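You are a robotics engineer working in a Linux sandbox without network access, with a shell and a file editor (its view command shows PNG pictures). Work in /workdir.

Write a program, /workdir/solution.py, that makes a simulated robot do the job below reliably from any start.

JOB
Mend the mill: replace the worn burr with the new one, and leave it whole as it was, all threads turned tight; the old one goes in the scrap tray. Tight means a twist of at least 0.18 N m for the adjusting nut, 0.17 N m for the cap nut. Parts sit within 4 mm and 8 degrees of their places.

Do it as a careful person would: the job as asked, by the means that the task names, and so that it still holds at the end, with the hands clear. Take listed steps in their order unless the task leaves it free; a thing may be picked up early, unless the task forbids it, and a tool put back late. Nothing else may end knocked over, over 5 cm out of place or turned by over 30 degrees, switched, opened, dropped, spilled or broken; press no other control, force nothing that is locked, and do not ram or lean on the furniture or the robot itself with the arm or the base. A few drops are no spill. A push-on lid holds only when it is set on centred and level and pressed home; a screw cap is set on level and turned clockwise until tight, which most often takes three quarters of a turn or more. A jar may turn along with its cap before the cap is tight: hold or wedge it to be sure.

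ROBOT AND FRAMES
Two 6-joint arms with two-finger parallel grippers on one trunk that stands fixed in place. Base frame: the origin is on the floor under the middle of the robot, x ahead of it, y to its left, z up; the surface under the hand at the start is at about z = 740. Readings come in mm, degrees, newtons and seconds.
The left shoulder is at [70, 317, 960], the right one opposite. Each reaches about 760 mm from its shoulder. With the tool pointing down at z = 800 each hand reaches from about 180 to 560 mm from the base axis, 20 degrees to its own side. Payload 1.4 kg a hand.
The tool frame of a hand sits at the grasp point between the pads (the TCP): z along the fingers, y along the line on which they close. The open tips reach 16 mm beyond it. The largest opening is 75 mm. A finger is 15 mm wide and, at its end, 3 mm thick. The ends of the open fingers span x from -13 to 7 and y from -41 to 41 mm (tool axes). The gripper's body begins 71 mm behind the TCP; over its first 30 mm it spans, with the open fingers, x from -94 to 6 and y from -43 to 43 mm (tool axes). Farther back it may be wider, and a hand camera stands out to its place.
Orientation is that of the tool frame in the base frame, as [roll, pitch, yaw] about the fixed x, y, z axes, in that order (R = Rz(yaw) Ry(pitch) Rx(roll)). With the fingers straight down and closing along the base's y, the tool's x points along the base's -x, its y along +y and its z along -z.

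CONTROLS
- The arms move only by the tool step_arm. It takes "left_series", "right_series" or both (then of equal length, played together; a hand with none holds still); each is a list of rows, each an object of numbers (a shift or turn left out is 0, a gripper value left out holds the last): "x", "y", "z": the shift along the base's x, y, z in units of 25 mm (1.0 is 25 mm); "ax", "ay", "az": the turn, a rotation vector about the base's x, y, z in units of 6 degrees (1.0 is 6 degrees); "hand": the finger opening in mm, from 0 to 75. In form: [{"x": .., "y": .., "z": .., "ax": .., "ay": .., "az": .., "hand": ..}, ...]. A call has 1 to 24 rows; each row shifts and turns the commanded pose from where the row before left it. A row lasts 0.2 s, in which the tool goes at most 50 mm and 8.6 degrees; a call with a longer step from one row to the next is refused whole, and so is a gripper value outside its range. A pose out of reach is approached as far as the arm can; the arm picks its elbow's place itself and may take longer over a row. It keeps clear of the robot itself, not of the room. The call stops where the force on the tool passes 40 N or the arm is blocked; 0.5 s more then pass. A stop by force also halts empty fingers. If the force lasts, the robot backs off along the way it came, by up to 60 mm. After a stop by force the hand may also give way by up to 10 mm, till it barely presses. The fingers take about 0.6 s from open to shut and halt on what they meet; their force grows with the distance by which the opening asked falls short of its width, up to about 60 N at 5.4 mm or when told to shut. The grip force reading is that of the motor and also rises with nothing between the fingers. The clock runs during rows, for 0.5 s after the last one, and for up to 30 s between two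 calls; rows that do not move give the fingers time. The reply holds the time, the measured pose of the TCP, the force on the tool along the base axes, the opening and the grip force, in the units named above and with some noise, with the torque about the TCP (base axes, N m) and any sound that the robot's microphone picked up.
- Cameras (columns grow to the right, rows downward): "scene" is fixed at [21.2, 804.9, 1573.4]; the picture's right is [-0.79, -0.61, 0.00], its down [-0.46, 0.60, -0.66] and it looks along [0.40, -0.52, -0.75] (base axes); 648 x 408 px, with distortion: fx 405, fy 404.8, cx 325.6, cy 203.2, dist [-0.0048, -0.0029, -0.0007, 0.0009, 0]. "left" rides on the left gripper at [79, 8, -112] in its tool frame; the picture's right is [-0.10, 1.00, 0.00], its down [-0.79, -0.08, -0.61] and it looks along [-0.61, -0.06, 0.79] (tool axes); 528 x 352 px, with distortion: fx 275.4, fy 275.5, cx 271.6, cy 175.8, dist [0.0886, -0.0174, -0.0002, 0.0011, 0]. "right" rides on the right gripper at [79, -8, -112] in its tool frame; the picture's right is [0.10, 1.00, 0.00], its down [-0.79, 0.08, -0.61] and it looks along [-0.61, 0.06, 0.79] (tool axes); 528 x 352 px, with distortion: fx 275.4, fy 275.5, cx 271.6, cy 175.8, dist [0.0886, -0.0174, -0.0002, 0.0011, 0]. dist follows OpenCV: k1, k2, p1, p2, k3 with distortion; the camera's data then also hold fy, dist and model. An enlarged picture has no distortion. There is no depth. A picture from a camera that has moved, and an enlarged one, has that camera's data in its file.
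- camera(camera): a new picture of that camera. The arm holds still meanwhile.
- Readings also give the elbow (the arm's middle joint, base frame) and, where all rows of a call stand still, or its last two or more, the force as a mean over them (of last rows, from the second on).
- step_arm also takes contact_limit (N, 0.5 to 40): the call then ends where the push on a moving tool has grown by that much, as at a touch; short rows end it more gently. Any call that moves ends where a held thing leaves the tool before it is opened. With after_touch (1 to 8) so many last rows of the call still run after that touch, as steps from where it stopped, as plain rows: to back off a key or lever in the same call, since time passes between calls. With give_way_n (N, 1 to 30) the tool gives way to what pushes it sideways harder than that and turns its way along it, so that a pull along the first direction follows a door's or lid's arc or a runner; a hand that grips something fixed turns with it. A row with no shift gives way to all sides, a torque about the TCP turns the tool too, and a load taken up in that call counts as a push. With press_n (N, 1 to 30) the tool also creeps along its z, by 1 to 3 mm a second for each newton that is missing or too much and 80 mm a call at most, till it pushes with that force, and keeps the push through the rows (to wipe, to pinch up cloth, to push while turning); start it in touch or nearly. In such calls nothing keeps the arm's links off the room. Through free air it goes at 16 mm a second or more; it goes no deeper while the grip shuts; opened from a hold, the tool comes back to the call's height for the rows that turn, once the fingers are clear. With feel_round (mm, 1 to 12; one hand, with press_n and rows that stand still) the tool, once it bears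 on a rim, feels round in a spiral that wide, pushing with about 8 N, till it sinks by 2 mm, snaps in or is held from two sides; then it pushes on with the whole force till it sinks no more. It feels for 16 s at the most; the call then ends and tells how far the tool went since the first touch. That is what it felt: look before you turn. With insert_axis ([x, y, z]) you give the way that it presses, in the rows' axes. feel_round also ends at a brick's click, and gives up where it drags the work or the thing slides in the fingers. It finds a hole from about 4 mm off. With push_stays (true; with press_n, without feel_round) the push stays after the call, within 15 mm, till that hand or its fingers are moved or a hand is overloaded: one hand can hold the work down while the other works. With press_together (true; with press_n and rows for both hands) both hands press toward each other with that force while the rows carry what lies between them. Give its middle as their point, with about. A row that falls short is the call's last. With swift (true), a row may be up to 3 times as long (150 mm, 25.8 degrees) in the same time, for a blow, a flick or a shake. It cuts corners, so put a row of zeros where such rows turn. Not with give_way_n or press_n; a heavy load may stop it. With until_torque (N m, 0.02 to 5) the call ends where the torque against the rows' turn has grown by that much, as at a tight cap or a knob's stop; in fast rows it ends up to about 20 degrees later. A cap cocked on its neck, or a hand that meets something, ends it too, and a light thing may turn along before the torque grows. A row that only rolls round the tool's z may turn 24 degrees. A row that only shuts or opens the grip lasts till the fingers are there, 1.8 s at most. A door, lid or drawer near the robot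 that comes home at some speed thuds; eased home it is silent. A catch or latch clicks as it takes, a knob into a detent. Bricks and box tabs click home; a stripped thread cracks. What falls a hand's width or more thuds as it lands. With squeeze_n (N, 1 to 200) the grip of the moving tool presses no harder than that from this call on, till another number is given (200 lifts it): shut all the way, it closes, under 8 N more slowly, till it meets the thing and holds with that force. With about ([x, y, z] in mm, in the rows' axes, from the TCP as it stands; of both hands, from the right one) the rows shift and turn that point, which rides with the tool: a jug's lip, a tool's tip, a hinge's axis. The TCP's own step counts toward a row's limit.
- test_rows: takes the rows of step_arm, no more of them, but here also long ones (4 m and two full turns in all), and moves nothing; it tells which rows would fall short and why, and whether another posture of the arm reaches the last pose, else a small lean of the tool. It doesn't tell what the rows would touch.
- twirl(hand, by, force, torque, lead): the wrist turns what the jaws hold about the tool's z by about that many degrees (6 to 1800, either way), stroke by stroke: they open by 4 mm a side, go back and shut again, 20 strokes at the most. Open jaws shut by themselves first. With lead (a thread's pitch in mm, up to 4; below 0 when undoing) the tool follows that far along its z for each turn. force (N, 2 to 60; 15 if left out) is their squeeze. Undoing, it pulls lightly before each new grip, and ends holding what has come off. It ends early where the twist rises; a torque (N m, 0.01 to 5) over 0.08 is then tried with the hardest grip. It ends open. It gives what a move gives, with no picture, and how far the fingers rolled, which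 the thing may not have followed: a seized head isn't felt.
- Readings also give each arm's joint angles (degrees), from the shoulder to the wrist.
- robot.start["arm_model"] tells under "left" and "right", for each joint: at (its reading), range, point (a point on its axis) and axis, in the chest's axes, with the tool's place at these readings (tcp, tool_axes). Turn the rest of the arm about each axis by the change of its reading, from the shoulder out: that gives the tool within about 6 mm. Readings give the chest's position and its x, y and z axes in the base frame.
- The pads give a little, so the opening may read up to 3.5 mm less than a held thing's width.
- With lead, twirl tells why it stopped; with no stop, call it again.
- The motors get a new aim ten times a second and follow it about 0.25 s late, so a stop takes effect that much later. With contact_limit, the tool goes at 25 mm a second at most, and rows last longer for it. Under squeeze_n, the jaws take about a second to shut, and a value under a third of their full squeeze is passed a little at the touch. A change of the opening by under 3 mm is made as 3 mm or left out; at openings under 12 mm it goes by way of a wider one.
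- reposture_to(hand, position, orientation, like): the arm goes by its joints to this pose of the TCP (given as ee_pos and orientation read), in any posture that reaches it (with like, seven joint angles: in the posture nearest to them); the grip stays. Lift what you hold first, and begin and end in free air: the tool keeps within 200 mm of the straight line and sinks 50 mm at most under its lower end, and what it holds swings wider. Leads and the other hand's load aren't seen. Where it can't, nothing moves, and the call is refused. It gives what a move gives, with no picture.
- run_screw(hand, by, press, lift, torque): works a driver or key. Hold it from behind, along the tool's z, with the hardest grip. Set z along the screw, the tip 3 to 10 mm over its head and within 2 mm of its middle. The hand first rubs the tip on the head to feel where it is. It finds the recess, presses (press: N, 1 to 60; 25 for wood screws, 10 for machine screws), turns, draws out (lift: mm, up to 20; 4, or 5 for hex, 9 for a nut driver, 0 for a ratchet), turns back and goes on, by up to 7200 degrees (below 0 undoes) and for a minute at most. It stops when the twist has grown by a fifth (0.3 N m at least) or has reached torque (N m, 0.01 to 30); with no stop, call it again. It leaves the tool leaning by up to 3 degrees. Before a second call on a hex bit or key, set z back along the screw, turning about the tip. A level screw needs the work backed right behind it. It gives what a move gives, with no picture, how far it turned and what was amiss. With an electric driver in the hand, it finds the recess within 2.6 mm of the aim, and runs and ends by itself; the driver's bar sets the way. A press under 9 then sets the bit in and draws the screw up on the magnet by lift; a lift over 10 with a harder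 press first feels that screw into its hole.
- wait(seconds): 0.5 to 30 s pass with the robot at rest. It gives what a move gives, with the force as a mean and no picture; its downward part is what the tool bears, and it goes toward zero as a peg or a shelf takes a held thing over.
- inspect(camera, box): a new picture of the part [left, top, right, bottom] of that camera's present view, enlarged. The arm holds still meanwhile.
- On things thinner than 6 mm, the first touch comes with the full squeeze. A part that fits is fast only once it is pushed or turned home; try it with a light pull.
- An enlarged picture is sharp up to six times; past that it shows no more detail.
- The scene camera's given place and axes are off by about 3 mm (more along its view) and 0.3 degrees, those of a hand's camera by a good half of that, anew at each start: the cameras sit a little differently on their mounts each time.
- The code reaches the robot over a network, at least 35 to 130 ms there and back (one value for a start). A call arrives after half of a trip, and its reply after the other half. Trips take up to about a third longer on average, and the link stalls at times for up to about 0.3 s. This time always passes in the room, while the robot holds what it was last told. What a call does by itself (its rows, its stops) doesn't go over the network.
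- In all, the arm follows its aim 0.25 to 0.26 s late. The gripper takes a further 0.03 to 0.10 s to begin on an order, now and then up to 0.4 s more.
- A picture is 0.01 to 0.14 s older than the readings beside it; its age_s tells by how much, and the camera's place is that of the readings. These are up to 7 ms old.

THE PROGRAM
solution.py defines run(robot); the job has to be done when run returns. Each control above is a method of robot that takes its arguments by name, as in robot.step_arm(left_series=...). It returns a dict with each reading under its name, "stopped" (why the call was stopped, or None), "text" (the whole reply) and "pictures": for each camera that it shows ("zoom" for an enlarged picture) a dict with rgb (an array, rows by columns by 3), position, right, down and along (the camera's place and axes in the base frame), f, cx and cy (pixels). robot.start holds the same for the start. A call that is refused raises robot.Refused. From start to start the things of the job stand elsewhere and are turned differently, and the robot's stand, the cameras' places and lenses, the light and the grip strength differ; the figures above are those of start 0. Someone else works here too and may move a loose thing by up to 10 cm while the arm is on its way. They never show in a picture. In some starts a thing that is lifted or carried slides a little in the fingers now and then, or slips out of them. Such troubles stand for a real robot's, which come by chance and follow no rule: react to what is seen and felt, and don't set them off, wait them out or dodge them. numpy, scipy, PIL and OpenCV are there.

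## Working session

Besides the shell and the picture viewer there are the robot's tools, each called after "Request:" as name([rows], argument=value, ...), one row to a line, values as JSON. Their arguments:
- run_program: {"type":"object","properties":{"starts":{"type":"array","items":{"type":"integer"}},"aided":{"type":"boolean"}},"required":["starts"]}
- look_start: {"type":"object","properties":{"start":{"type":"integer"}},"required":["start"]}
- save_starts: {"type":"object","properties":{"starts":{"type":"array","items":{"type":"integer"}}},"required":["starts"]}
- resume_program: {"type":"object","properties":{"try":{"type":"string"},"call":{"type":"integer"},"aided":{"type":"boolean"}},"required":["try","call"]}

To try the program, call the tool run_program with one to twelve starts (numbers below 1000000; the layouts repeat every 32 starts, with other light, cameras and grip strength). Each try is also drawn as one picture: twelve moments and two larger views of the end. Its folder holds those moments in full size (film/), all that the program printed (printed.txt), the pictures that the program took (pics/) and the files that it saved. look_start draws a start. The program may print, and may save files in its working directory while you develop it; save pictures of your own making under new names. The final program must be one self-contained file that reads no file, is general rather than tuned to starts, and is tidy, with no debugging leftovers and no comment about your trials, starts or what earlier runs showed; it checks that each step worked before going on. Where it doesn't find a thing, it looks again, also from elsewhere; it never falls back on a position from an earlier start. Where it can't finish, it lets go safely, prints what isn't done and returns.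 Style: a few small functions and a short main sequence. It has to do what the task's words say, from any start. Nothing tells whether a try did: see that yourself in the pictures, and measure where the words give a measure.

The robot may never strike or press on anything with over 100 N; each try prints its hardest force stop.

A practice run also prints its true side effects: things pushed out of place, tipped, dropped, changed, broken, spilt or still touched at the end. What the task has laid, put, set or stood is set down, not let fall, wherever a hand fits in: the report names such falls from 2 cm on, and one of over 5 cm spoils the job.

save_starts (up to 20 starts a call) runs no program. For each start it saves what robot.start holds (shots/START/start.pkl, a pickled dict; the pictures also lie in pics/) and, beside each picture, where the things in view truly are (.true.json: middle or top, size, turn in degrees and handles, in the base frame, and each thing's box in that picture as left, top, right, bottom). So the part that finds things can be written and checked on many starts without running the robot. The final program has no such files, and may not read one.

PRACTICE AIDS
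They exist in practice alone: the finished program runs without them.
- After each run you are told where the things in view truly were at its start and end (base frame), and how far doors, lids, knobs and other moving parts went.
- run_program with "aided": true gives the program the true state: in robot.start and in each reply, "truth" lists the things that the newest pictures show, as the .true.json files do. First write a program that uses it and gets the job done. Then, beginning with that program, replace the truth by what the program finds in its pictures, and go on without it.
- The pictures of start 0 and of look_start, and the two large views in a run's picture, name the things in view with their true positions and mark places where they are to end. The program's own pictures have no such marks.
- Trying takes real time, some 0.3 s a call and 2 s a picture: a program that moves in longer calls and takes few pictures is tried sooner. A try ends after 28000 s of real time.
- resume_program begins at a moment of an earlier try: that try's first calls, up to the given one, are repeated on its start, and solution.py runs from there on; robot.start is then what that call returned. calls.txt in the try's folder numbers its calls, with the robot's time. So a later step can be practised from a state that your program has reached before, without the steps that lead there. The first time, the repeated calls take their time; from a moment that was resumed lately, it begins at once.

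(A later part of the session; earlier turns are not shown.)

View /tmp/l.png

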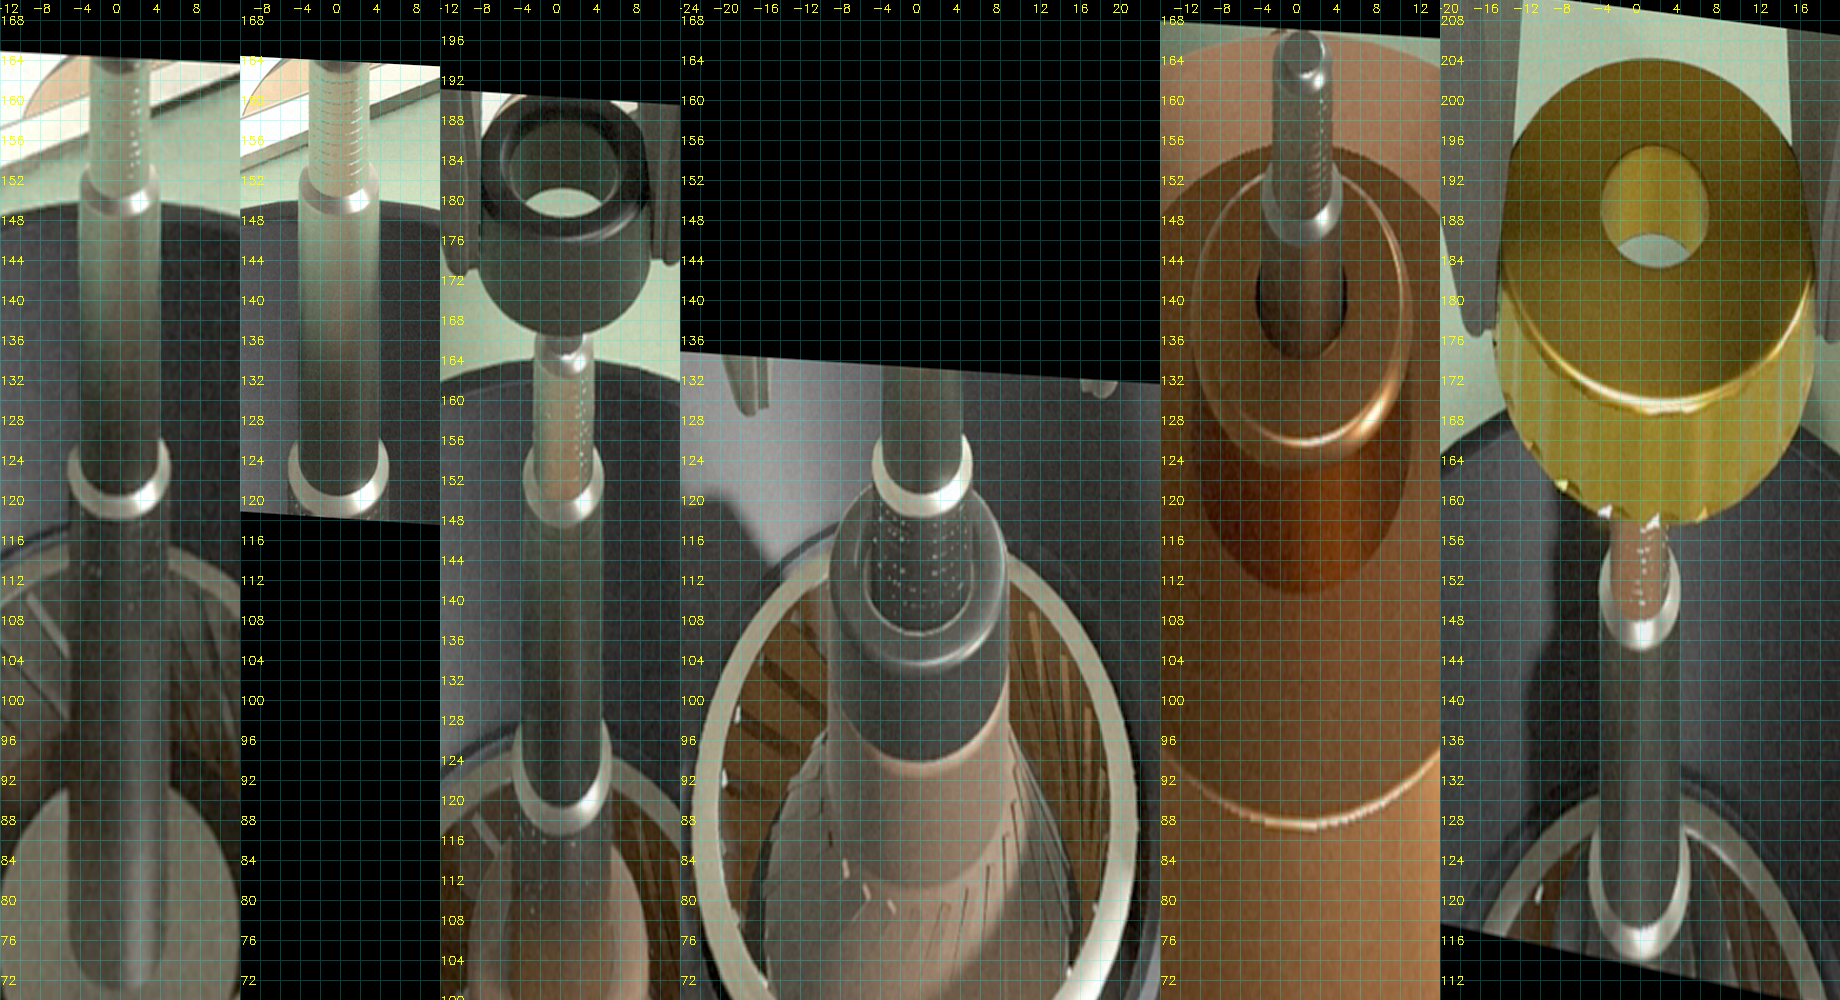

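```bash
cd /workdir; ls; ls dev runs; cat dev/kin.py; cat dev/vis.py
```

```text
dev
pics
runs
shots
solution.py
start0
dev:
__pycache__
basic.py
bundle.py
harness.py
kin.py
mont.py
rect.py
vis.py

runs:
003_start13
004_start14
005_start22
005_start3
006_start14
006_start21
006_start7
007_start14
008_start14
009_start14
010_start14
import numpy as np, cv2
from scipy.spatial.transform import Rotation as Rot
def rpy(o): return Rot.from_euler('xyz',o,degrees=True).as_matrix()
def rv(v): return Rot.from_rotvec(np.radians(v)).as_matrix()
def logm(R): return np.degrees(Rot.from_matrix(R).as_rotvec())
DOWN=np.diag([-1.,1,-1])
class Kin:
    def __init__(s,start,side):
        m=start['arm_model'][side]; k=[0,1,3,4,5,6]
        c=np.array(start['chest position'])
        s.q0=np.array(m['at'])[k]; s.lim=np.array(m['range'])[k]
        s.pt=np.array(m['point'])[k]+c; s.ax=np.array(m['axis'])[k]
        s.ax/=np.linalg.norm(s.ax,axis=1)[:,None]
        s.p0=np.array(m['tcp'])+c; s.R0=Rot.from_matrix(np.array(m['tool_axes']).T).as_matrix()
    def fk(s,q):
        R=np.eye(3);t=np.zeros(3);pts=[];axs=[]
        for i in range(6):
            pts.append(R@s.pt[i]+t);axs.append(R@s.ax[i])
            Q=cv2.Rodrigues(s.ax[i]*np.radians(q[i]-s.q0[i]))[0]
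            t=t+R@(s.pt[i]-Q@s.pt[i]);R=R@Q
        p=R@s.p0+t;pts=np.array(pts);axs=np.array(axs)
        J=np.vstack([np.cross(axs,p-pts).T,axs.T])
        return p,R@s.R0,J,pts
    def ik(s,p,R,q=None):
        q=np.array([0,30,90,60,90,0.]) if q is None else np.array(q,float)
        W=np.array([1,1,1,200,200,200.])
        for _ in range(60):
            a,B,J,_=s.fk(q)
            e=np.r_[p-a,np.radians(logm(R@B.T))]*W
            if np.linalg.norm(e)<.05:return q
            J=J*W[:,None]
            d=np.degrees(np.linalg.solve(J.T@J+25*np.eye(6),J.T@e))
            q=np.clip(q+d*min(1,20/np.abs(d).max()),s.lim[:,0],s.lim[:,1])
        return None
def project(p,X):
    X=np.asarray(X,float)-p['position']
    A=np.array([p['right'],p['down'],p['along']]); c=X@A.T
    x,y=c[...,0]/c[...,2],c[...,1]/c[...,2]
    if 'dist' in p:
        k1,k2,p1,p2,k3=p['dist'];r=x*x+y*y;g=1+r*(k1+r*(k2+r*k3))
        x,y=x*g+2*p1*x*y+p2*(r+2*x*x),y*g+p1*(r+2*y*y)+2*p2*x*y
    return np.stack([p['f']*x+p['cx'],p.get('fy',p['f'])*y+p['cy']],-1)
import numpy as np, cv2
from scipy.spatial.transform import Rotation
UP=np.array([0,0,1.])
def turn(v): return cv2.Rodrigues(np.radians(np.array(v,float)))[0]
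def turn_of(R): return np.degrees(Rotation.from_matrix(R).as_rotvec())
def frame(p=(0,0,0),R=np.eye(3)):
    T=np.eye(4);T[:3,:3]=R;T[:3,3]=p;return T
inv=np.linalg.inv
def apply(T,X): return np.asarray(X,float)@T[:3,:3].T+T[:3,3]
def unit(v): return v/np.maximum(np.linalg.norm(v,axis=-1,keepdims=True),1e-9)

class Lathe:
    """A turned body: outline is (radius, z) from the bottom up, bore likewise."""
    def __init__(s,outline,rings,bore=((0,0),),sides=None):
        s.outline,s.bore,s.rings=np.array(outline,float),np.array(bore,float),rings
        s.sides=sides
    def holds(s,X):
        r,z=np.hypot(X[...,0],X[...,1]),X[...,2]
        out=np.interp(z,s.outline[:,1],s.outline[:,0]);inn=np.interp(z,s.bore[:,1],s.bore[:,0])
        return (z>s.outline[0,1]+.15)&(z<s.outline[-1,1]-.15)&(r<out-.15)&((r>inn+.15)|(inn==0))
    def edges(s,eye,gap):
        P,D=[],[]
        for r,z in s.rings:
            a=np.linspace(0,2*np.pi,max(16,int(2*np.pi*r/gap)),endpoint=False)
            P.append(np.c_[r*np.cos(a),r*np.sin(a),z+0*a]);D.append(np.c_[-np.sin(a),np.cos(a),0*a])
        for (r0,z0),(r1,z1) in zip(s.outline,s.outline[1:]):
            if z1-z0<3: continue
            c=(r0+(r1-r0)/(z1-z0)*(eye[2]-z0))/np.hypot(*eye[:2])
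            if abs(c)>.9: continue
            for a in np.arctan2(eye[1],eye[0])+np.array([1,-1])*np.arccos(c):
                A,B=(np.array([r*np.cos(a),r*np.sin(a),z]) for r,z in((r0,z0),(r1,z1)))
                n=max(2,int((z1-z0)/gap));P.append(A+((np.arange(n)+.5)/n)[:,None]*(B-A));D.append(np.tile(unit(B-A),(n,1)))
        return P,D
class Block:
    """A box with rounded edges."""
    def __init__(s,low,high,round=0.,seen=True):
        s.low,s.high,s.round,s.seen=np.array(low,float),np.array(high,float),round,seen
    def holds(s,X):
        d=np.maximum(np.abs(X-(s.low+s.high)/2)-(s.high-s.low)/2+s.round+.15,0)
        return np.linalg.norm(d,axis=-1)<=s.round
    def edges(s,eye,gap):
        P,D=[],[];mid,half=(s.low+s.high)/2,(s.high-s.low)/2-s.round;E=np.eye(3)
        for k in range(3):
            i,j=(k+1)%3,(k+2)%3
            if half[k]<8 or not s.seen: continue
            for a,b in((1,1),(1,-1),(-1,1),(-1,-1)):
                c=mid+a*half[i]*E[i]+b*half[j]*E[j]
                n=unit(np.cross(E[k],eye-c));n=n*np.sign(n[i]*a+n[j]*b)
                if min(n[i]*a,n[j]*b)<0: continue
                t=np.arange(-half[k]+gap,half[k]-gap/2,gap)
                P.append(c+s.round*n+t[:,None]*E[k]);D.append(np.tile(E[k],(len(t),1)))
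        return P,D
class Hand:
    def __init__(s,width): s.half=width/2
    def holds(s,X):
        x,y,z=X[...,0],np.abs(X[...,1])-s.half,X[...,2]
        finger=(z<17.5)&(x<8)&(x>-3.5-.72*(16-z))&(y>-1.5)&(y<4.5+.27*(16-z))
        return finger|((z<-58)&(x<10))

class View:
    def __init__(s,p):
        s.p=p;s.pose=frame(p['position'],Rotation.from_matrix(np.array([p['right'],p['down'],p['along']]).T).as_matrix())
        g=cv2.GaussianBlur(p['rgb'].astype(np.float32),(0,0),.8)
        s.tone=g@np.array([[.33,2,-.5],[.33,-2,-.5],[.33,0,1]],np.float32)
        s.size=np.array(p['rgb'].shape[1::-1])
    def pixels(s,X):
        p=s.p;z=np.maximum(X[...,2],1);x,y=X[...,0]/z,X[...,1]/z
        k1,k2,p1,p2,_=p.get('dist',np.zeros(5));r=np.minimum(x*x+y*y,2);g=1+r*(k1+r*k2)
        x,y=x*g+2*p1*x*y+p2*(r+2*x*x),y*g+p1*(r+2*y*y)+2*p2*x*y
        return np.stack([p['f']*x+p['cx'],p.get('fy',p['f'])*y+p['cy']],-1)
    def sample(s,u):
        u=u.astype(np.float32);return cv2.remap(s.tone,u[...,0],u[...,1],cv2.INTER_LINEAR,borderMode=cv2.BORDER_REPLICATE)
    def outline(s,shapes,T,screens=(),px=4):
        eye=inv(T)[:3,3];gap=px*np.linalg.norm(eye-[0,0,0])/s.p['f']
        E=[sh.edges(eye,gap) for sh in shapes]
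        P=np.vstack([a for e in E for a in e[0]]);D=np.vstack([a for e in E for a in e[1]])
        I=np.concatenate([np.full(len(a),100*i+j) for i,e in enumerate(E) for j,a in enumerate(e[0])])
        u=s.pixels(apply(T,P));keep=((u>3)&(u<s.size-4)).all(1);P,D,I=P[keep],D[keep],I[keep]
        ray=P[:,None]+unit(eye-P)[:,None]*np.geomspace(.6,150,44)[:,None]
        hid=np.zeros(ray.shape[:2],bool)
        for sh in shapes: hid|=sh.holds(ray)
        for sh,S in screens: hid|=sh.holds(apply(inv(S)@T,ray))
        keep=~hid.any(1);s.ids=I[keep]
        return P[keep],D[keep]
    def normals(s,T,P,D):
        u=s.pixels(apply(T,P));t=unit(s.pixels(apply(T,P+.1*D))-u)
        return u,t[:,::-1]*[1,-1]
    def contrast(s,u,n,reach,step=.5):
        d=np.arange(-reach,reach+.01,step)
        at=u[:,None]+n[:,None]*d[:,None];t=n[:,None,::-1]*[1,-1];m=n[:,None]*.8
        g=sum(s.sample(at+m+k*t)-s.sample(at-m+k*t) for k in(-1.5,0,1.5))/3
        return d,np.linalg.norm(g,axis=-1)/(s.sample(at)[...,0].mean(1,keepdims=True)+25)
    def shift(s,u,n,reach):
        light=80*(cv2.blur(s.tone[...,0],(7,7))[...,None]+25)
        gx,gy=cv2.Sobel(s.tone,-1,1,0,ksize=5)/light,cv2.Sobel(s.tone,-1,0,1,ksize=5)/light
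        a=np.arange(-reach,reach+1,max(1,reach//15));S=np.stack(np.meshgrid(a,a),-1).reshape(-1,2)
        at=(u[None]+S[:,None]).astype(np.float32)
        G=[cv2.remap(g,at[...,0],at[...,1],cv2.INTER_NEAREST) for g in(gx,gy)]
        along=np.linalg.norm(G[0]*n[:,:1]+G[1]*n[:,1:],axis=-1);across=np.linalg.norm(G[0]*n[:,1:]-G[1]*n[:,:1],axis=-1)
        e=np.maximum(along-across,0)
        return S[np.argmax((e/(e+.08)).mean(1))]
    def fit(s,shapes,T,screens=(),sigma=(8,8,8,3,3,3),pivot=(0,0,0),reach=0,steps=(8,6,4,3,2,2,1.5,1.5)):
        T0=T;pivot=np.array(pivot,float);x=np.zeros(6);W=np.diag(1/np.array(sigma,float)**2)
        pose=lambda x:T0@frame(pivot+x[:3],turn(x[3:]))@frame(-pivot)
        for k,span in enumerate(((reach,) if reach else ())+tuple(steps)):
            T=pose(x);P,D=s.outline(shapes,T,screens)
            if len(P)<12: return T0,0.
            u,n=s.normals(T,P,D)
            J=np.stack([s.pixels(apply(pose(x+.01*e),P))-u for e in np.eye(6)],-1)*100
            J=np.einsum('ni,nij->nj',n,J)
            if reach and k==0:
                e=n@s.shift(u,n,reach);w=np.full(len(e),.3)
            else:
                d,g=s.contrast(u,n,span+1)
                peak=(g[:,1:-1]>=g[:,:-2])&(g[:,1:-1]>g[:,2:])
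                i=np.argmax(peak*g[:,1:-1]*np.exp(-.5*(d[1:-1]/span*1.5)**2),1)+1;m=np.arange(len(i))
                a,b,c=g[m,i-1],g[m,i],g[m,i+1]
                e=d[i]+.25*np.clip((a-c)/np.minimum(a-2*b+c,-1e-6),-2,2)
                w=peak.any(1)*b**2/(b**2+.1**2)
            dx=np.zeros(6);scale=max(.5,span/3)
            for it in range(5):
                v=w/(1+((e-J@dx)/(scale if it else 3*scale))**2)/scale**2/2
                dx=np.linalg.solve(J.T@(v[:,None]*J)+W,J.T@(v*e)-W@x)
            x=x+dx
        r=e-J@dx;s.last=dict(u=u,n=n,r=r,w=w,P=P,ids=s.ids,J=J,cov=inv(J.T@(v[:,None]*J)+W))
        return pose(x),np.mean((w>.25)&(np.abs(r)<1))
    def draw(s,k=2):
        im=cv2.resize(s.p['rgb'][:,:,::-1],None,fx=k,fy=k,interpolation=cv2.INTER_CUBIC);im=(255*(im/255.)**.75).astype(np.uint8)
        L=getattr(s,'last',None)
        if L:
          for u,r,w in zip(L['u'],L['r'],L['w']):
            cv2.circle(im,tuple(np.int32(((u+.5)*k-.5)*16)),16,(255,255,0) if w>.25 and abs(r)<1 else (255,0,255),-1,cv2.LINE_AA,4)
        return im
```

```bash
cd /workdir; cat dev/harness.py; echo ------; cat solution.py; cat dev/bundle.py; cat dev/mont.py
```

```text
import pickle,sys,time
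sys.path.insert(0,'/workdir/dev')
from vis import *
from kin import Kin
np.set_printoptions(precision=1,suppress=True,linewidth=200)
DOWN=np.diag([-1.,1,-1])
def ori(yaw,tilt=0): return turn([0,0,yaw])@turn([0,-tilt,0])@DOWN
BOX=[Block([-68.1,-68.1,1.3],[68.1,68.1,12.3],.6),Block([-53.5,-53.5,5],[53.5,53.5,69],1),Block([-59.9,-59.9,67],[59.9,59.9,75.3],2.5)]
HOPPER=Lathe([(30,76),(30,92),(45,106),(49,108),(49,110)],[(49,109.5)],bore=[(24,76),(24,92),(44,110)])
COVER=Lathe([(49,110),(49,111),(21.75,129),(11,130),(11,141)],[(49,111),(21.75,129)])
HUB=Lathe([(10,141),(10,153)],[])
CAP=Lathe([(12,153),(12,166),(9.5,170),(4,172.5)],[(12,166)])
class Arm:
    def __init__(s,robot,side):
        s.robot,s.side=robot,side; s.r=robot.start; s.log=[]; s.dp=np.zeros(3); s.dR=np.eye(3); s.eye=np.zeros(3)
    def read(s): return frame(s.r[s.side+'_ee_pos'],Rotation.from_euler('xyz',s.r[s.side+'_orientation'],degrees=True).as_matrix())
    def J1(s): return turn([0,0,s.q()[0]*(-1 if s.side=='left' else 1)])
    def pose(s):
        T=s.read();J=s.J1();return frame(T[:3,3]+J@s.dp,J@s.dR@J.T@T[:3,:3])
    def q(s): return np.array(s.r[s.side+'_joint angles'])[[0,1,3,4,5,6]]
    def w(s): return s.r[s.side+'_gripper_width']
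    def call(s,name,**k):
        s.r=getattr(s.robot,name)(**k);return s.r
    def step(s,d,a=(0,0,0),hand=None,v=25,w=8,n=1,**k):
        d=np.array(d,float);a=np.array(a,float)
        n=max(n,int(np.ceil(max(np.linalg.norm(d)/v,np.linalg.norm(a)/w))))
        row=dict(zip(('x','y','z','ax','ay','az'),map(float,np.r_[d/25,a/6]/n)))
        if hand is not None: row['hand']=hand
        while n>0:
            s.call('step_arm',**{s.side+'_series':[row]*min(n,24)},**k);n-=24
            if s.r['stopped']: print('STOP',s.r['stopped']);break
        return s.r
    def go(s,p,R,tol=None,**k):
        for i in range(1 if tol is None else 12):
            T=s.pose();d,a=p-T[:3,3],turn_of(R@T[:3,:3].T)
            if i and np.linalg.norm(d)<tol and np.linalg.norm(a)<.6: break
            g=1 if i==0 else .8
            s.step(d*g,a*g,**k)
    def pic(s,box=None,cam=None,tag=''):
        cam=cam or s.side
        r=s.robot.camera(camera=cam) if box is None else s.robot.inspect(camera=cam,box=[int(b) for b in box])
        p=r['pictures'][cam if box is None else 'zoom']
        s.log.append(dict(pic=p,r={k:v for k,v in s.r.items() if k!='pictures'},tag=tag,cam=cam,truth=r.get('truth'),pose=s.pose()))
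        if tag: cv2.imwrite(tag+'.png',p['rgb'][:,:,::-1])
        s.truth={t['name']:t for t in r.get('truth') or []}
        return p
    def scene(s,X,h,tag):
        sc=s.robot.start['pictures'].get('scene') or s.robot.camera(camera='scene')['pictures']['scene'];v=View(sc);c=apply(inv(v.pose),X);u=v.pixels(c);k=h*sc['f']/c[2]
        return s.pic([max(0,u[0]-1.58*k),max(0,u[1]-k),min(648,u[0]+1.58*k),min(408,u[1]+k)],'scene',tag)
    def look(s,M,shapes,tag='',reach=20,sigma=(8,8,8,3,3,3)):
        v=View(s.pic());C=inv(s.read())@v.pose
        X,q=v.fit(shapes,inv(s.pose()@C)@M,[(Hand(s.w()),inv(C))],pivot=(0,0,150),reach=reach,sigma=sigma)
        true=M@inv(X)@inv(C);old=s.pose();J=s.J1();T=s.read()
        s.dp=J.T@(true[:3,3]-T[:3,3]);s.dR=J.T@true[:3,:3]@T[:3,:3].T@J
        s.log[-1].update(pose=true,M=M)
        print('look',tag,'q %.2f'%q,'moved',true[:3,3]-old[:3,3],turn_of(true[:3,:3]@old[:3,:3].T),'dp',s.dp,turn_of(s.dR))
        if tag: cv2.imwrite(tag+'.png',v.draw())
    def show(s,n=''):
        r=s.r;h=s.side
        print(n,r['time'],s.pose()[:3,3],'F',r[h+'_contact_force'],r[h+'_wrist_torque'],'w',r[h+'_gripper_width'],r[h+'_finger_force'],r['stopped'] or '')
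    def extra(s): print('   |'.join(l for l in s.r['text'].split('\n') if not l.startswith(('left_','right_','chest','time'))))
    def tr(s,*names):
        for n,t in s.truth.items():
            if not names or any(k in n for k in names): print('    ',n,t.get('centre'),t['size'],t['yaw'],t.get('tilt'),t.get('foot_top_z'))
    def save(s): pickle.dump(s.log,open('log.pkl','wb'))
def mill_of(robot):
    t={t['name']:t for t in robot.start['truth']}['coffee mill'];return frame([*t['centre'][:2],740],turn([0,0,t['yaw']]))
def arc(A,axis,deg,dz=0,w=8,**k):
    T=A.pose();about=np.array([axis[0],axis[1],T[2,3]])-T[:3,3]
    return A.step([0,0,dz],[0,0,deg],w=w,about=[float(a) for a in about],**k)
def tcp_for(pt,R,tip=(1,0,12)): return np.array(pt)-R@np.array(tip,float)
def down(A,xy,R,z,tag):
    A.go(np.array([*xy,A.pose()[2,3]]),R);A.go(np.array([*xy,z+12]),R,tol=2);A.show('over')
    A.step([0,0,-25],v=3,contact_limit=4);A.show('down')
    A.pic(tag=tag+'0');A.tr(tag)
    A.step([0,0,0],hand=A.w()+14);A.step([0,0,40],v=10);A.pic(tag=tag);A.tr(tag)
    A.pic([200,40,350,140],tag=tag+'z')
------
import sys;sys.path.insert(0,'/workdir/dev')
from harness import *
def run(robot):
    A=Arm(robot,'left');M=frame([427,182,740],turn([0,0,-64]));m=M[:3,3];y0=-18
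    A.call('wait',seconds=.5)
    S=BOX+[HOPPER];A.dR=turn([-3.9,1,1.2]);A.dp=np.array([-2.5,1.5,-2.5])
    A.step([0,0,60]);A.go(m+[0,0,200],ori(y0,15),hand=42);A.look(M,S)
    A.go(m+[0,0,160],ori(y0-50,15));A.look(M,S)
    for i in range(30):
        R=ori(y0-50,15);p=tcp_for(m+[0,0,118.5+i*.35],R)
        A.go(p,R,tol=1.5,v=8);A.look(M,S,'b' if i==0 else '');A.go(p,R,tol=.8,v=8)
        A.step([0,0,0],hand=0,squeeze_n=30)
        if i==0:
            for k in range(4): arc(A,m,3);A.show('  t')
        arc(A,m,100 if i else 88,.4);A.show('turned')
        z=A.pose()[2,3];A.step([0,0,7],v=2);A.show('pull');A.pic([200,80,350,180],tag='z%d'%i);A.tr('nut')
        if A.pose()[2,3]-z>2.5: break
        A.step([0,0,-7],v=3);A.step([0,0,0],hand=42)
        arc(A,m,-100)
    for i in range(6): A.step([0,0,9],v=4);A.show('lift');A.look(M,S,'l%d'%i);A.tr('adj')
    A.pic([200,80,350,180],tag='nutheld')
    down(A,(335,395),ori(15,15),755,'adj')
    A.go(np.array([335,395,960]),ori(0,15),hand=28)
    R=ori(y0,15)
    for name,z,xy in (('spacer',109,(260,330)),('worn',99,(300,260))):
        A.go(m+[0,0,200],R,tol=1.5);A.look(M,S,name+'a')
        p=tcp_for(m+[0,0,z],R);A.go(p+[0,0,30],R,tol=1);A.look(M,S);A.pic([200,40,350,140],tag=name+'b');A.go(p,R,tol=.7,v=6);A.look(M,S);A.go(p,R,tol=.7,v=6)
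        A.step([0,0,0],hand=0,squeeze_n=20);A.show('grip');A.pic([200,80,350,180],tag=name+'c');A.tr(name)
        for i in range(8 if z>100 else 11): A.step([0,0,9],v=4);A.show('lift');A.look(M,S);A.tr(name)
        A.pic([200,60,350,160],tag=name+'held')
        down(A,xy,ori(0,15),755 if z>100 else 772,name)
        A.go(np.array([*xy,960]),ori(0,15),hand=28)
    A.go(m+[-20,6,200],R,tol=1);A.look(M,S,'i');A.tr();A.pic([190,0,370,120],tag='iz')
    A.go(m+[-25,8,170],R,tol=1);A.look(M,S,'j');A.pic([180,50,380,183],tag='jz');A.pic([235,130,315,183],tag='jzz')
    A.go(m+[0,0,200],R);A.go(m+[-60,140,200],R);
    A.scene(m+[0,0,120],60,'s3')
    A.save()
from vis import *
from scipy.spatial import cKDTree
import pickle
def tool(r,h='left'): return frame(r[h+'_ee_pos'],Rotation.from_euler('xyz',r[h+'_orientation'],degrees=True).as_matrix())
def bundle(V,model,d,fixed=(),its=5,**kw):
  names=list(d);x=np.array(list(d.values()),float);mk=lambda x:model(**dict(zip(names,x)))
  for it in range(its):
    H=np.zeros((len(x),len(x)));b=np.zeros(len(x));Q=[];RR=[]
    for v in V:
        v.T,q=v.fit(mk(x),v.T,v.scr,steps=(4,3,2,1.5),**{**kw,**getattr(v,'kw',{})});Q.append(q);L=v.last
        eye=inv(v.T)[:3,3];G=[]
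        for e in np.eye(len(x)):
            E=[sh.edges(eye,.3) for sh in mk(x+.2*e)]
            P2=np.vstack([a for e_ in E for a in e_[0]])
            j=cKDTree(P2).query(L['P'])[1];G.append(np.sum((v.pixels(apply(v.T,P2[j]))-v.pixels(apply(v.T,L['P'])))*L['n'],1)/.2)
        G=np.clip(np.array(G).T,-30,30);w=L['w']/(1+(L['r']/.7)**2);J=L['J']
        sg=np.array({**kw,**getattr(v,'kw',{})}.get('sigma',(8,8,8,3,3,3)))
        A=inv(J.T@(w[:,None]*J)+np.diag(.3/sg**2))
        G=G-J@A@J.T@(w[:,None]*G);H+=G.T@(w[:,None]*G);b+=G.T@(w*L['r']);RR.append(np.median(np.abs(L['r'])))
    H+=np.diag([1e7 if n in fixed else 3 for n in names])
    x=x+1.3*np.linalg.solve(H,b);print(dict(zip(names,x.round(2).tolist())),'q %.3f %.3f r %.3f'%(np.mean(Q),np.min(Q),np.mean(RR)))
  return dict(zip(names,x))
import sys,cv2,numpy as np
# usage: mont.py out cols width files...
out,cols,w=sys.argv[1],int(sys.argv[2]),int(sys.argv[3]);fs=sys.argv[4:]
a=[]
for f in fs:
    i=cv2.imread(f)
    if i is None: continue
    i=cv2.resize(i,(w,int(w*2/3)),interpolation=cv2.INTER_AREA if w<i.shape[1] else cv2.INTER_CUBIC)
    cv2.putText(i,f.split('/')[-1][:-4],(3,14),0,.5,(0,255,255),1);a.append(i)
while len(a)%cols:a.append(a[0]*0)
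cv2.imwrite(out,np.vstack([np.hstack(a[i:i+cols]) for i in range(0,len(a),cols)]))
```

```bash
cd /workdir; ls runs/010_start14 | head -80; tail -40 runs/010_start14/printed.txt; tail -5 runs/010_start14/calls.txt; ls runs/010_start14/pics | tail -8
```

```text
adj.png
adj0.png
adjz.png
b.png
calls.txt
film
film.png
i.png
iz.png
j.png
jz.png
jzz.png
l0.png
l1.png
l2.png
l3.png
l4.png
l5.png
log.pkl
nutheld.png
pics
printed.txt
s3.png
solution.py
spacer.png
spacer0.png
spacera.png
spacerb.png
spacerc.png
spacerheld.png
spacerz.png
worn.png
worn0.png
worna.png
wornb.png
wornc.png
wornheld.png
wornz.png
z0.png
z1.png
z10.png
z11.png
z12.png
z13.png
z14.png
z15.png
z16.png
z17.png
z18.png
z19.png
z2.png
z20.png
z21.png
z3.png
z4.png
z5.png
z6.png
z7.png
z8.png
z9.png
     worn burr [427.0, 182.0, 866.0] [30.0, 30.0, 26.0] -64.0 1 [852.0, 879.0]
lift 1019.1 [425.9 181.5 895.1] F [0.2, 0.9, -1.8] [-0.03, -0.03, -0.04] w 16.8 16.3 
look  q 0.82 moved [-0.7  0.7 -0.1] [-0.5 -0.5 -0.2] dp [-2.7  2.8 -2.8] [-4.2  0.9  1. ]
     worn burr [426.0, 182.0, 875.0] [30.0, 30.0, 26.0] -64.0 1 [861.0, 888.0]
lift 1020.5 [424.6 182.4 903. ] F [-1.3, 0.8, -1.5] [-0.02, -0.03, -0.03] w 16.8 15.9 
look  q 0.84 moved [-0.2 -0.1  0. ] [0.  0.  0.1] dp [-2.8  2.7 -2.8] [-4.2  1.   1. ]
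     worn burr [426.0, 182.0, 883.0] [30.0, 30.0, 26.0] -64.0 1 [870.0, 896.0]
lift 1022.0 [424.8 182.7 911.7] F [0.4, 0.5, -2.1] [-0.02, -0.04, -0.02] w 16.8 16.6 
look  q 0.84 moved [ 0.4 -1.2 -0.1] [0.4 0.3 0.1] dp [-2.   1.7 -2.8] [-3.9  1.4  1.2]
     worn burr [426.0, 182.0, 891.0] [30.0, 30.0, 26.0] -64.0 1 [878.0, 904.0]
lift 1023.5 [425.3 181.4 919.2] F [5.0, -1.8, -0.8] [0.01, -0.05, -0.03] w 16.8 16.2 
look  q 0.81 moved [ 0.7 -0.2  0.1] [0.2 0.2 0.1] dp [-1.3  1.7 -2.8] [-3.9  1.7  1.3]
     worn burr [426.0, 182.0, 899.0] [30.0, 30.0, 26.0] -64.0 1 [886.0, 912.0]
lift 1024.9 [426.4 181.  928.8] F [-0.3, 0.6, -0.9] [0.0, -0.01, 0.01] w 16.8 16.2 
look  q 0.80 moved [ 0.1 -0.5  0. ] [0.1 0.1 0. ] dp [-1.   1.3 -2.8] [-3.8  1.8  1.3]
     worn burr [427.0, 182.0, 908.0] [30.0, 30.0, 26.0] -64.0 1 [895.0, 921.0]
lift 1026.4 [426.4 180.2 939.2] F [3.5, 0.2, -1.1] [-0.04, -0.07, -0.07] w 16.8 16.8 
look  q 0.82 moved [0.2 0.1 0. ] [-0.1 -0.1  0. ] dp [-0.8  1.5 -2.8] [-3.9  1.7  1.3]
     worn burr [427.0, 182.0, 919.0] [30.0, 30.0, 26.0] -64.0 1 [905.0, 932.0]
lift 1027.8 [427.8 180.1 947.8] F [-1.2, 1.6, -2.2] [-0.02, -0.03, -0.03] w 16.8 16.5 
look  q 0.77 moved [-0.4  0.7  0.1] [-0.2 -0.3 -0.1] dp [-1.4  2.1 -2.6] [-4.   1.3  1.2]
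     worn burr [428.0, 181.0, 927.0] [30.0, 30.0, 26.0] -64.0 1 [914.0, 941.0]
over 1033.9 [299.9 260.9 782.6] F [-2.0, -0.1, -0.1] [0.01, -0.01, 0.03] w 16.8 16.4 
STOP stopped in row 7 (left hand): the force on the tool changed by as much as was asked; the commanded pose now lies on the row's line, as far along as the tool got
down 1035.9 [302.6 259.5 772.3] F [0.4, 0.5, 0.5] [0.02, -0.02, -0.01] w 16.8 15.9 stopped in row 7 (left hand): the force on the tool changed by as much as was asked; the commanded pose now lies on the row's line, as far along as the tool got
     worn burr [304.0, 257.0, 753.0] [30.0, 30.0, 26.0] -46.0 1 [740.0, 767.0]
     worn burr [304.0, 257.0, 753.0] [30.0, 30.0, 26.0] -46.0 0 [740.0, 766.0]
look i q 0.81 moved [-0.5 -0.5  1. ] [ 0.1 -0.  -0. ] dp [-1.8  1.4 -1.7] [-3.9  1.3  1.2]
     coffee mill [427.0, 182.0, 822.0] [136.0, 136.0, 165.0] -64.0 0 [740.0, 905.0]
     grounds drawer [413.0, 175.0, 772.0] [82.0, 112.0, 36.0] -64.0 0 [754.0, 790.0]
     grinding ring [428.0, 182.0, 824.0] [44.0, 44.0, 16.0] -64.0 0 [816.0, 832.0]
     burr [417.0, 31.0, 753.0] [30.0, 30.0, 26.0] -149.0 0 [740.0, 766.0]
     copper hopper cover [281.0, 436.0, 755.0] [98.0, 98.0, 31.0] -16.0 0 [740.0, 771.0]
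     crank handle [454.0, 415.0, 760.0] [109.0, 26.0, 41.0] 20.0 0 [740.0, 781.0]
     cap nut [335.0, 326.0, 750.0] [24.0, 24.0, 20.0] -56.0 0 [740.0, 759.0]
     worn burr [304.0, 257.0, 753.0] [30.0, 30.0, 26.0] -46.0 0 [740.0, 766.0]
     scrap None [124.0, 94.0] 93.0 None None
     scrap tray [524.0, -142.0, 751.0] [130.0, 100.0, 22.0] 93.0 0 [740.0, 762.0]
     leaflet [731.0, -34.0, 873.0] [420.0, 193.0, 265.0] -83.0 0 [740.0, 1005.0]
look j q 0.78 moved [-1.1 -0.   0.1] [-0.1  0.1 -0.1] dp [-2.8  1.1 -1.6] [-4.   1.4  1.2]
1006 1050.5 s inspect
1007 1051.6 s step_arm
1008 1053.6 s step_arm
1009 1053.8 s camera
1010 1053.9 s inspect
987_left.json
987_left.png
990_left.json
990_left.png
991_zoom.json
991_zoom.png
998_left.json
998_left.png
```

View /workdir/start0/pics/000_scene.png

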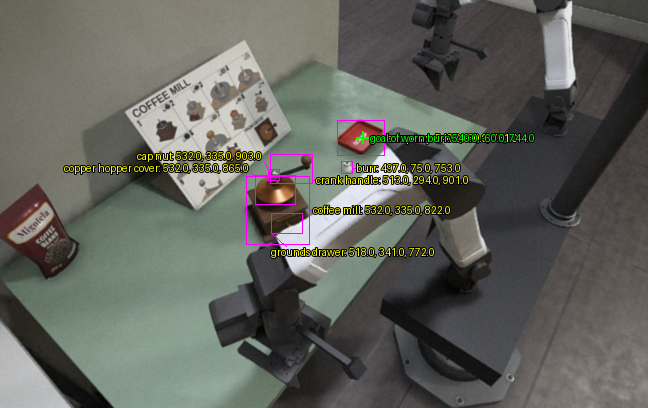

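```bash
cd /workdir/runs/010_start14; python3 ../../dev/mont.py /tmp/m.png 3 520 nutheld.png spacerheld.png wornheld.png i.png iz.png jz.png l5.png s3.png adj0.png
```

```text
(no output)
```

View /tmp/m.png

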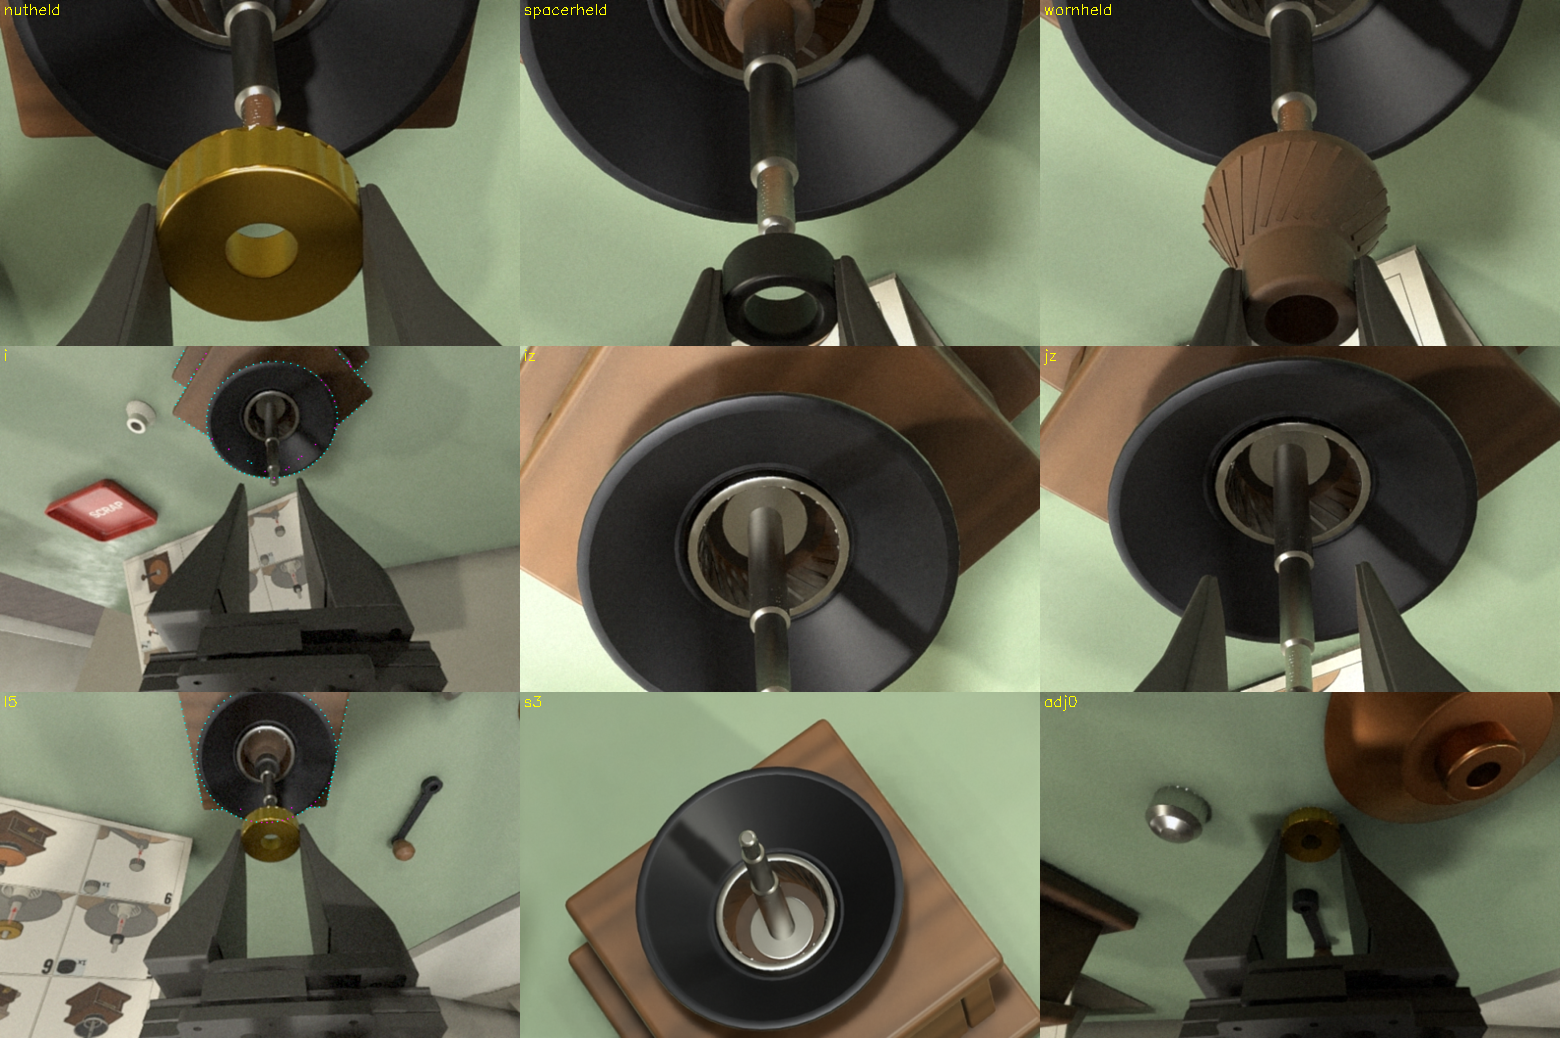

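```bash
cd /workdir; ls runs/00[3-6]*/*.png | head -60; cat shots/14/pics/*scene.true.json | head -c 3000
```

```text
runs/003_start13/a.png
runs/003_start13/b.png
runs/003_start13/burr.png
runs/003_start13/c.png
runs/003_start13/d.png
runs/003_start13/e.png
runs/003_start13/film.png
runs/003_start13/mill.png
runs/004_start14/film.png
runs/005_start22/burr.png
runs/005_start22/film.png
runs/005_start22/finger.png
runs/005_start22/finger2.png
runs/005_start22/finger3.png
runs/005_start22/mill.png
runs/005_start22/mill2.png
runs/005_start22/top.png
runs/005_start3/burr.png
runs/005_start3/film.png
runs/005_start3/finger.png
runs/005_start3/finger2.png
runs/005_start3/finger3.png
runs/005_start3/mill.png
runs/005_start3/mill2.png
runs/005_start3/top.png
runs/006_start14/film.png
runs/006_start21/film.png
runs/006_start7/film.png
{"time_s": 0.0, "things": [{"name": "coffee mill", "centre": [427.0, 182.0, 822.0], "size": [136.0, 136.0, 165.0], "yaw": -64.0, "tilt": 0, "foot_top_z": [740.0, 905.0], "box": [206, 203, 283, 282]}, {"name": "grounds drawer", "centre": [412.0, 175.0, 772.0], "size": [82.0, 112.0, 36.0], "yaw": -64.0, "tilt": 0, "foot_top_z": [754.0, 790.0], "box": [240, 245, 270, 270]}, {"name": "burr", "centre": [417.0, 31.0, 753.0], "size": [30.0, 30.0, 26.0], "yaw": -149.0, "tilt": 0, "foot_top_z": [740.0, 766.0], "box": [300, 231, 312, 243]}, {"name": "copper hopper cover", "centre": [427.0, 182.0, 865.0], "size": [98.0, 98.0, 31.0], "yaw": -64.0, "tilt": 0, "foot_top_z": [850.0, 881.0], "box": [217, 210, 260, 250]}, {"name": "crank handle", "centre": [446.0, 142.0, 901.0], "size": [109.0, 26.0, 41.0], "yaw": -64.0, "tilt": 0, "foot_top_z": [881.0, 922.0], "box": [234, 192, 273, 229]}, {"name": "cap nut", "centre": [427.0, 182.0, 903.0], "size": [24.0, 24.0, 20.0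], "yaw": -64.0, "tilt": 0, "foot_top_z": [893.0, 912.0], "box": [230, 215, 241, 228]}, {"name": "scrap", "top": [524.0, -142.0, 744.0], "size": [124.0, 94.0], "yaw": 93.0}, {"name": "scrap tray", "centre": [524.0, -142.0, 751.0], "size": [130.0, 100.0, 22.0], "yaw": 93.0, "tilt": 0, "foot_top_z": [740.0, 762.0], "box": [335, 162, 393, 208]}, {"name": "leaflet", "centre": [731.0, -34.0, 873.0], "size": [420.0, 193.0, 265.0], "yaw": -83.0, "tilt": 0, "foot_top_z": [740.0, 1005.0], "box": [209, 25, 392, 178]}]}
```

```bash
cd /workdir/runs/003_start13; python3 ../../dev/mont.py /tmp/m.png 2 780 a.png b.png c.png d.png
```

```text
(no output)
```

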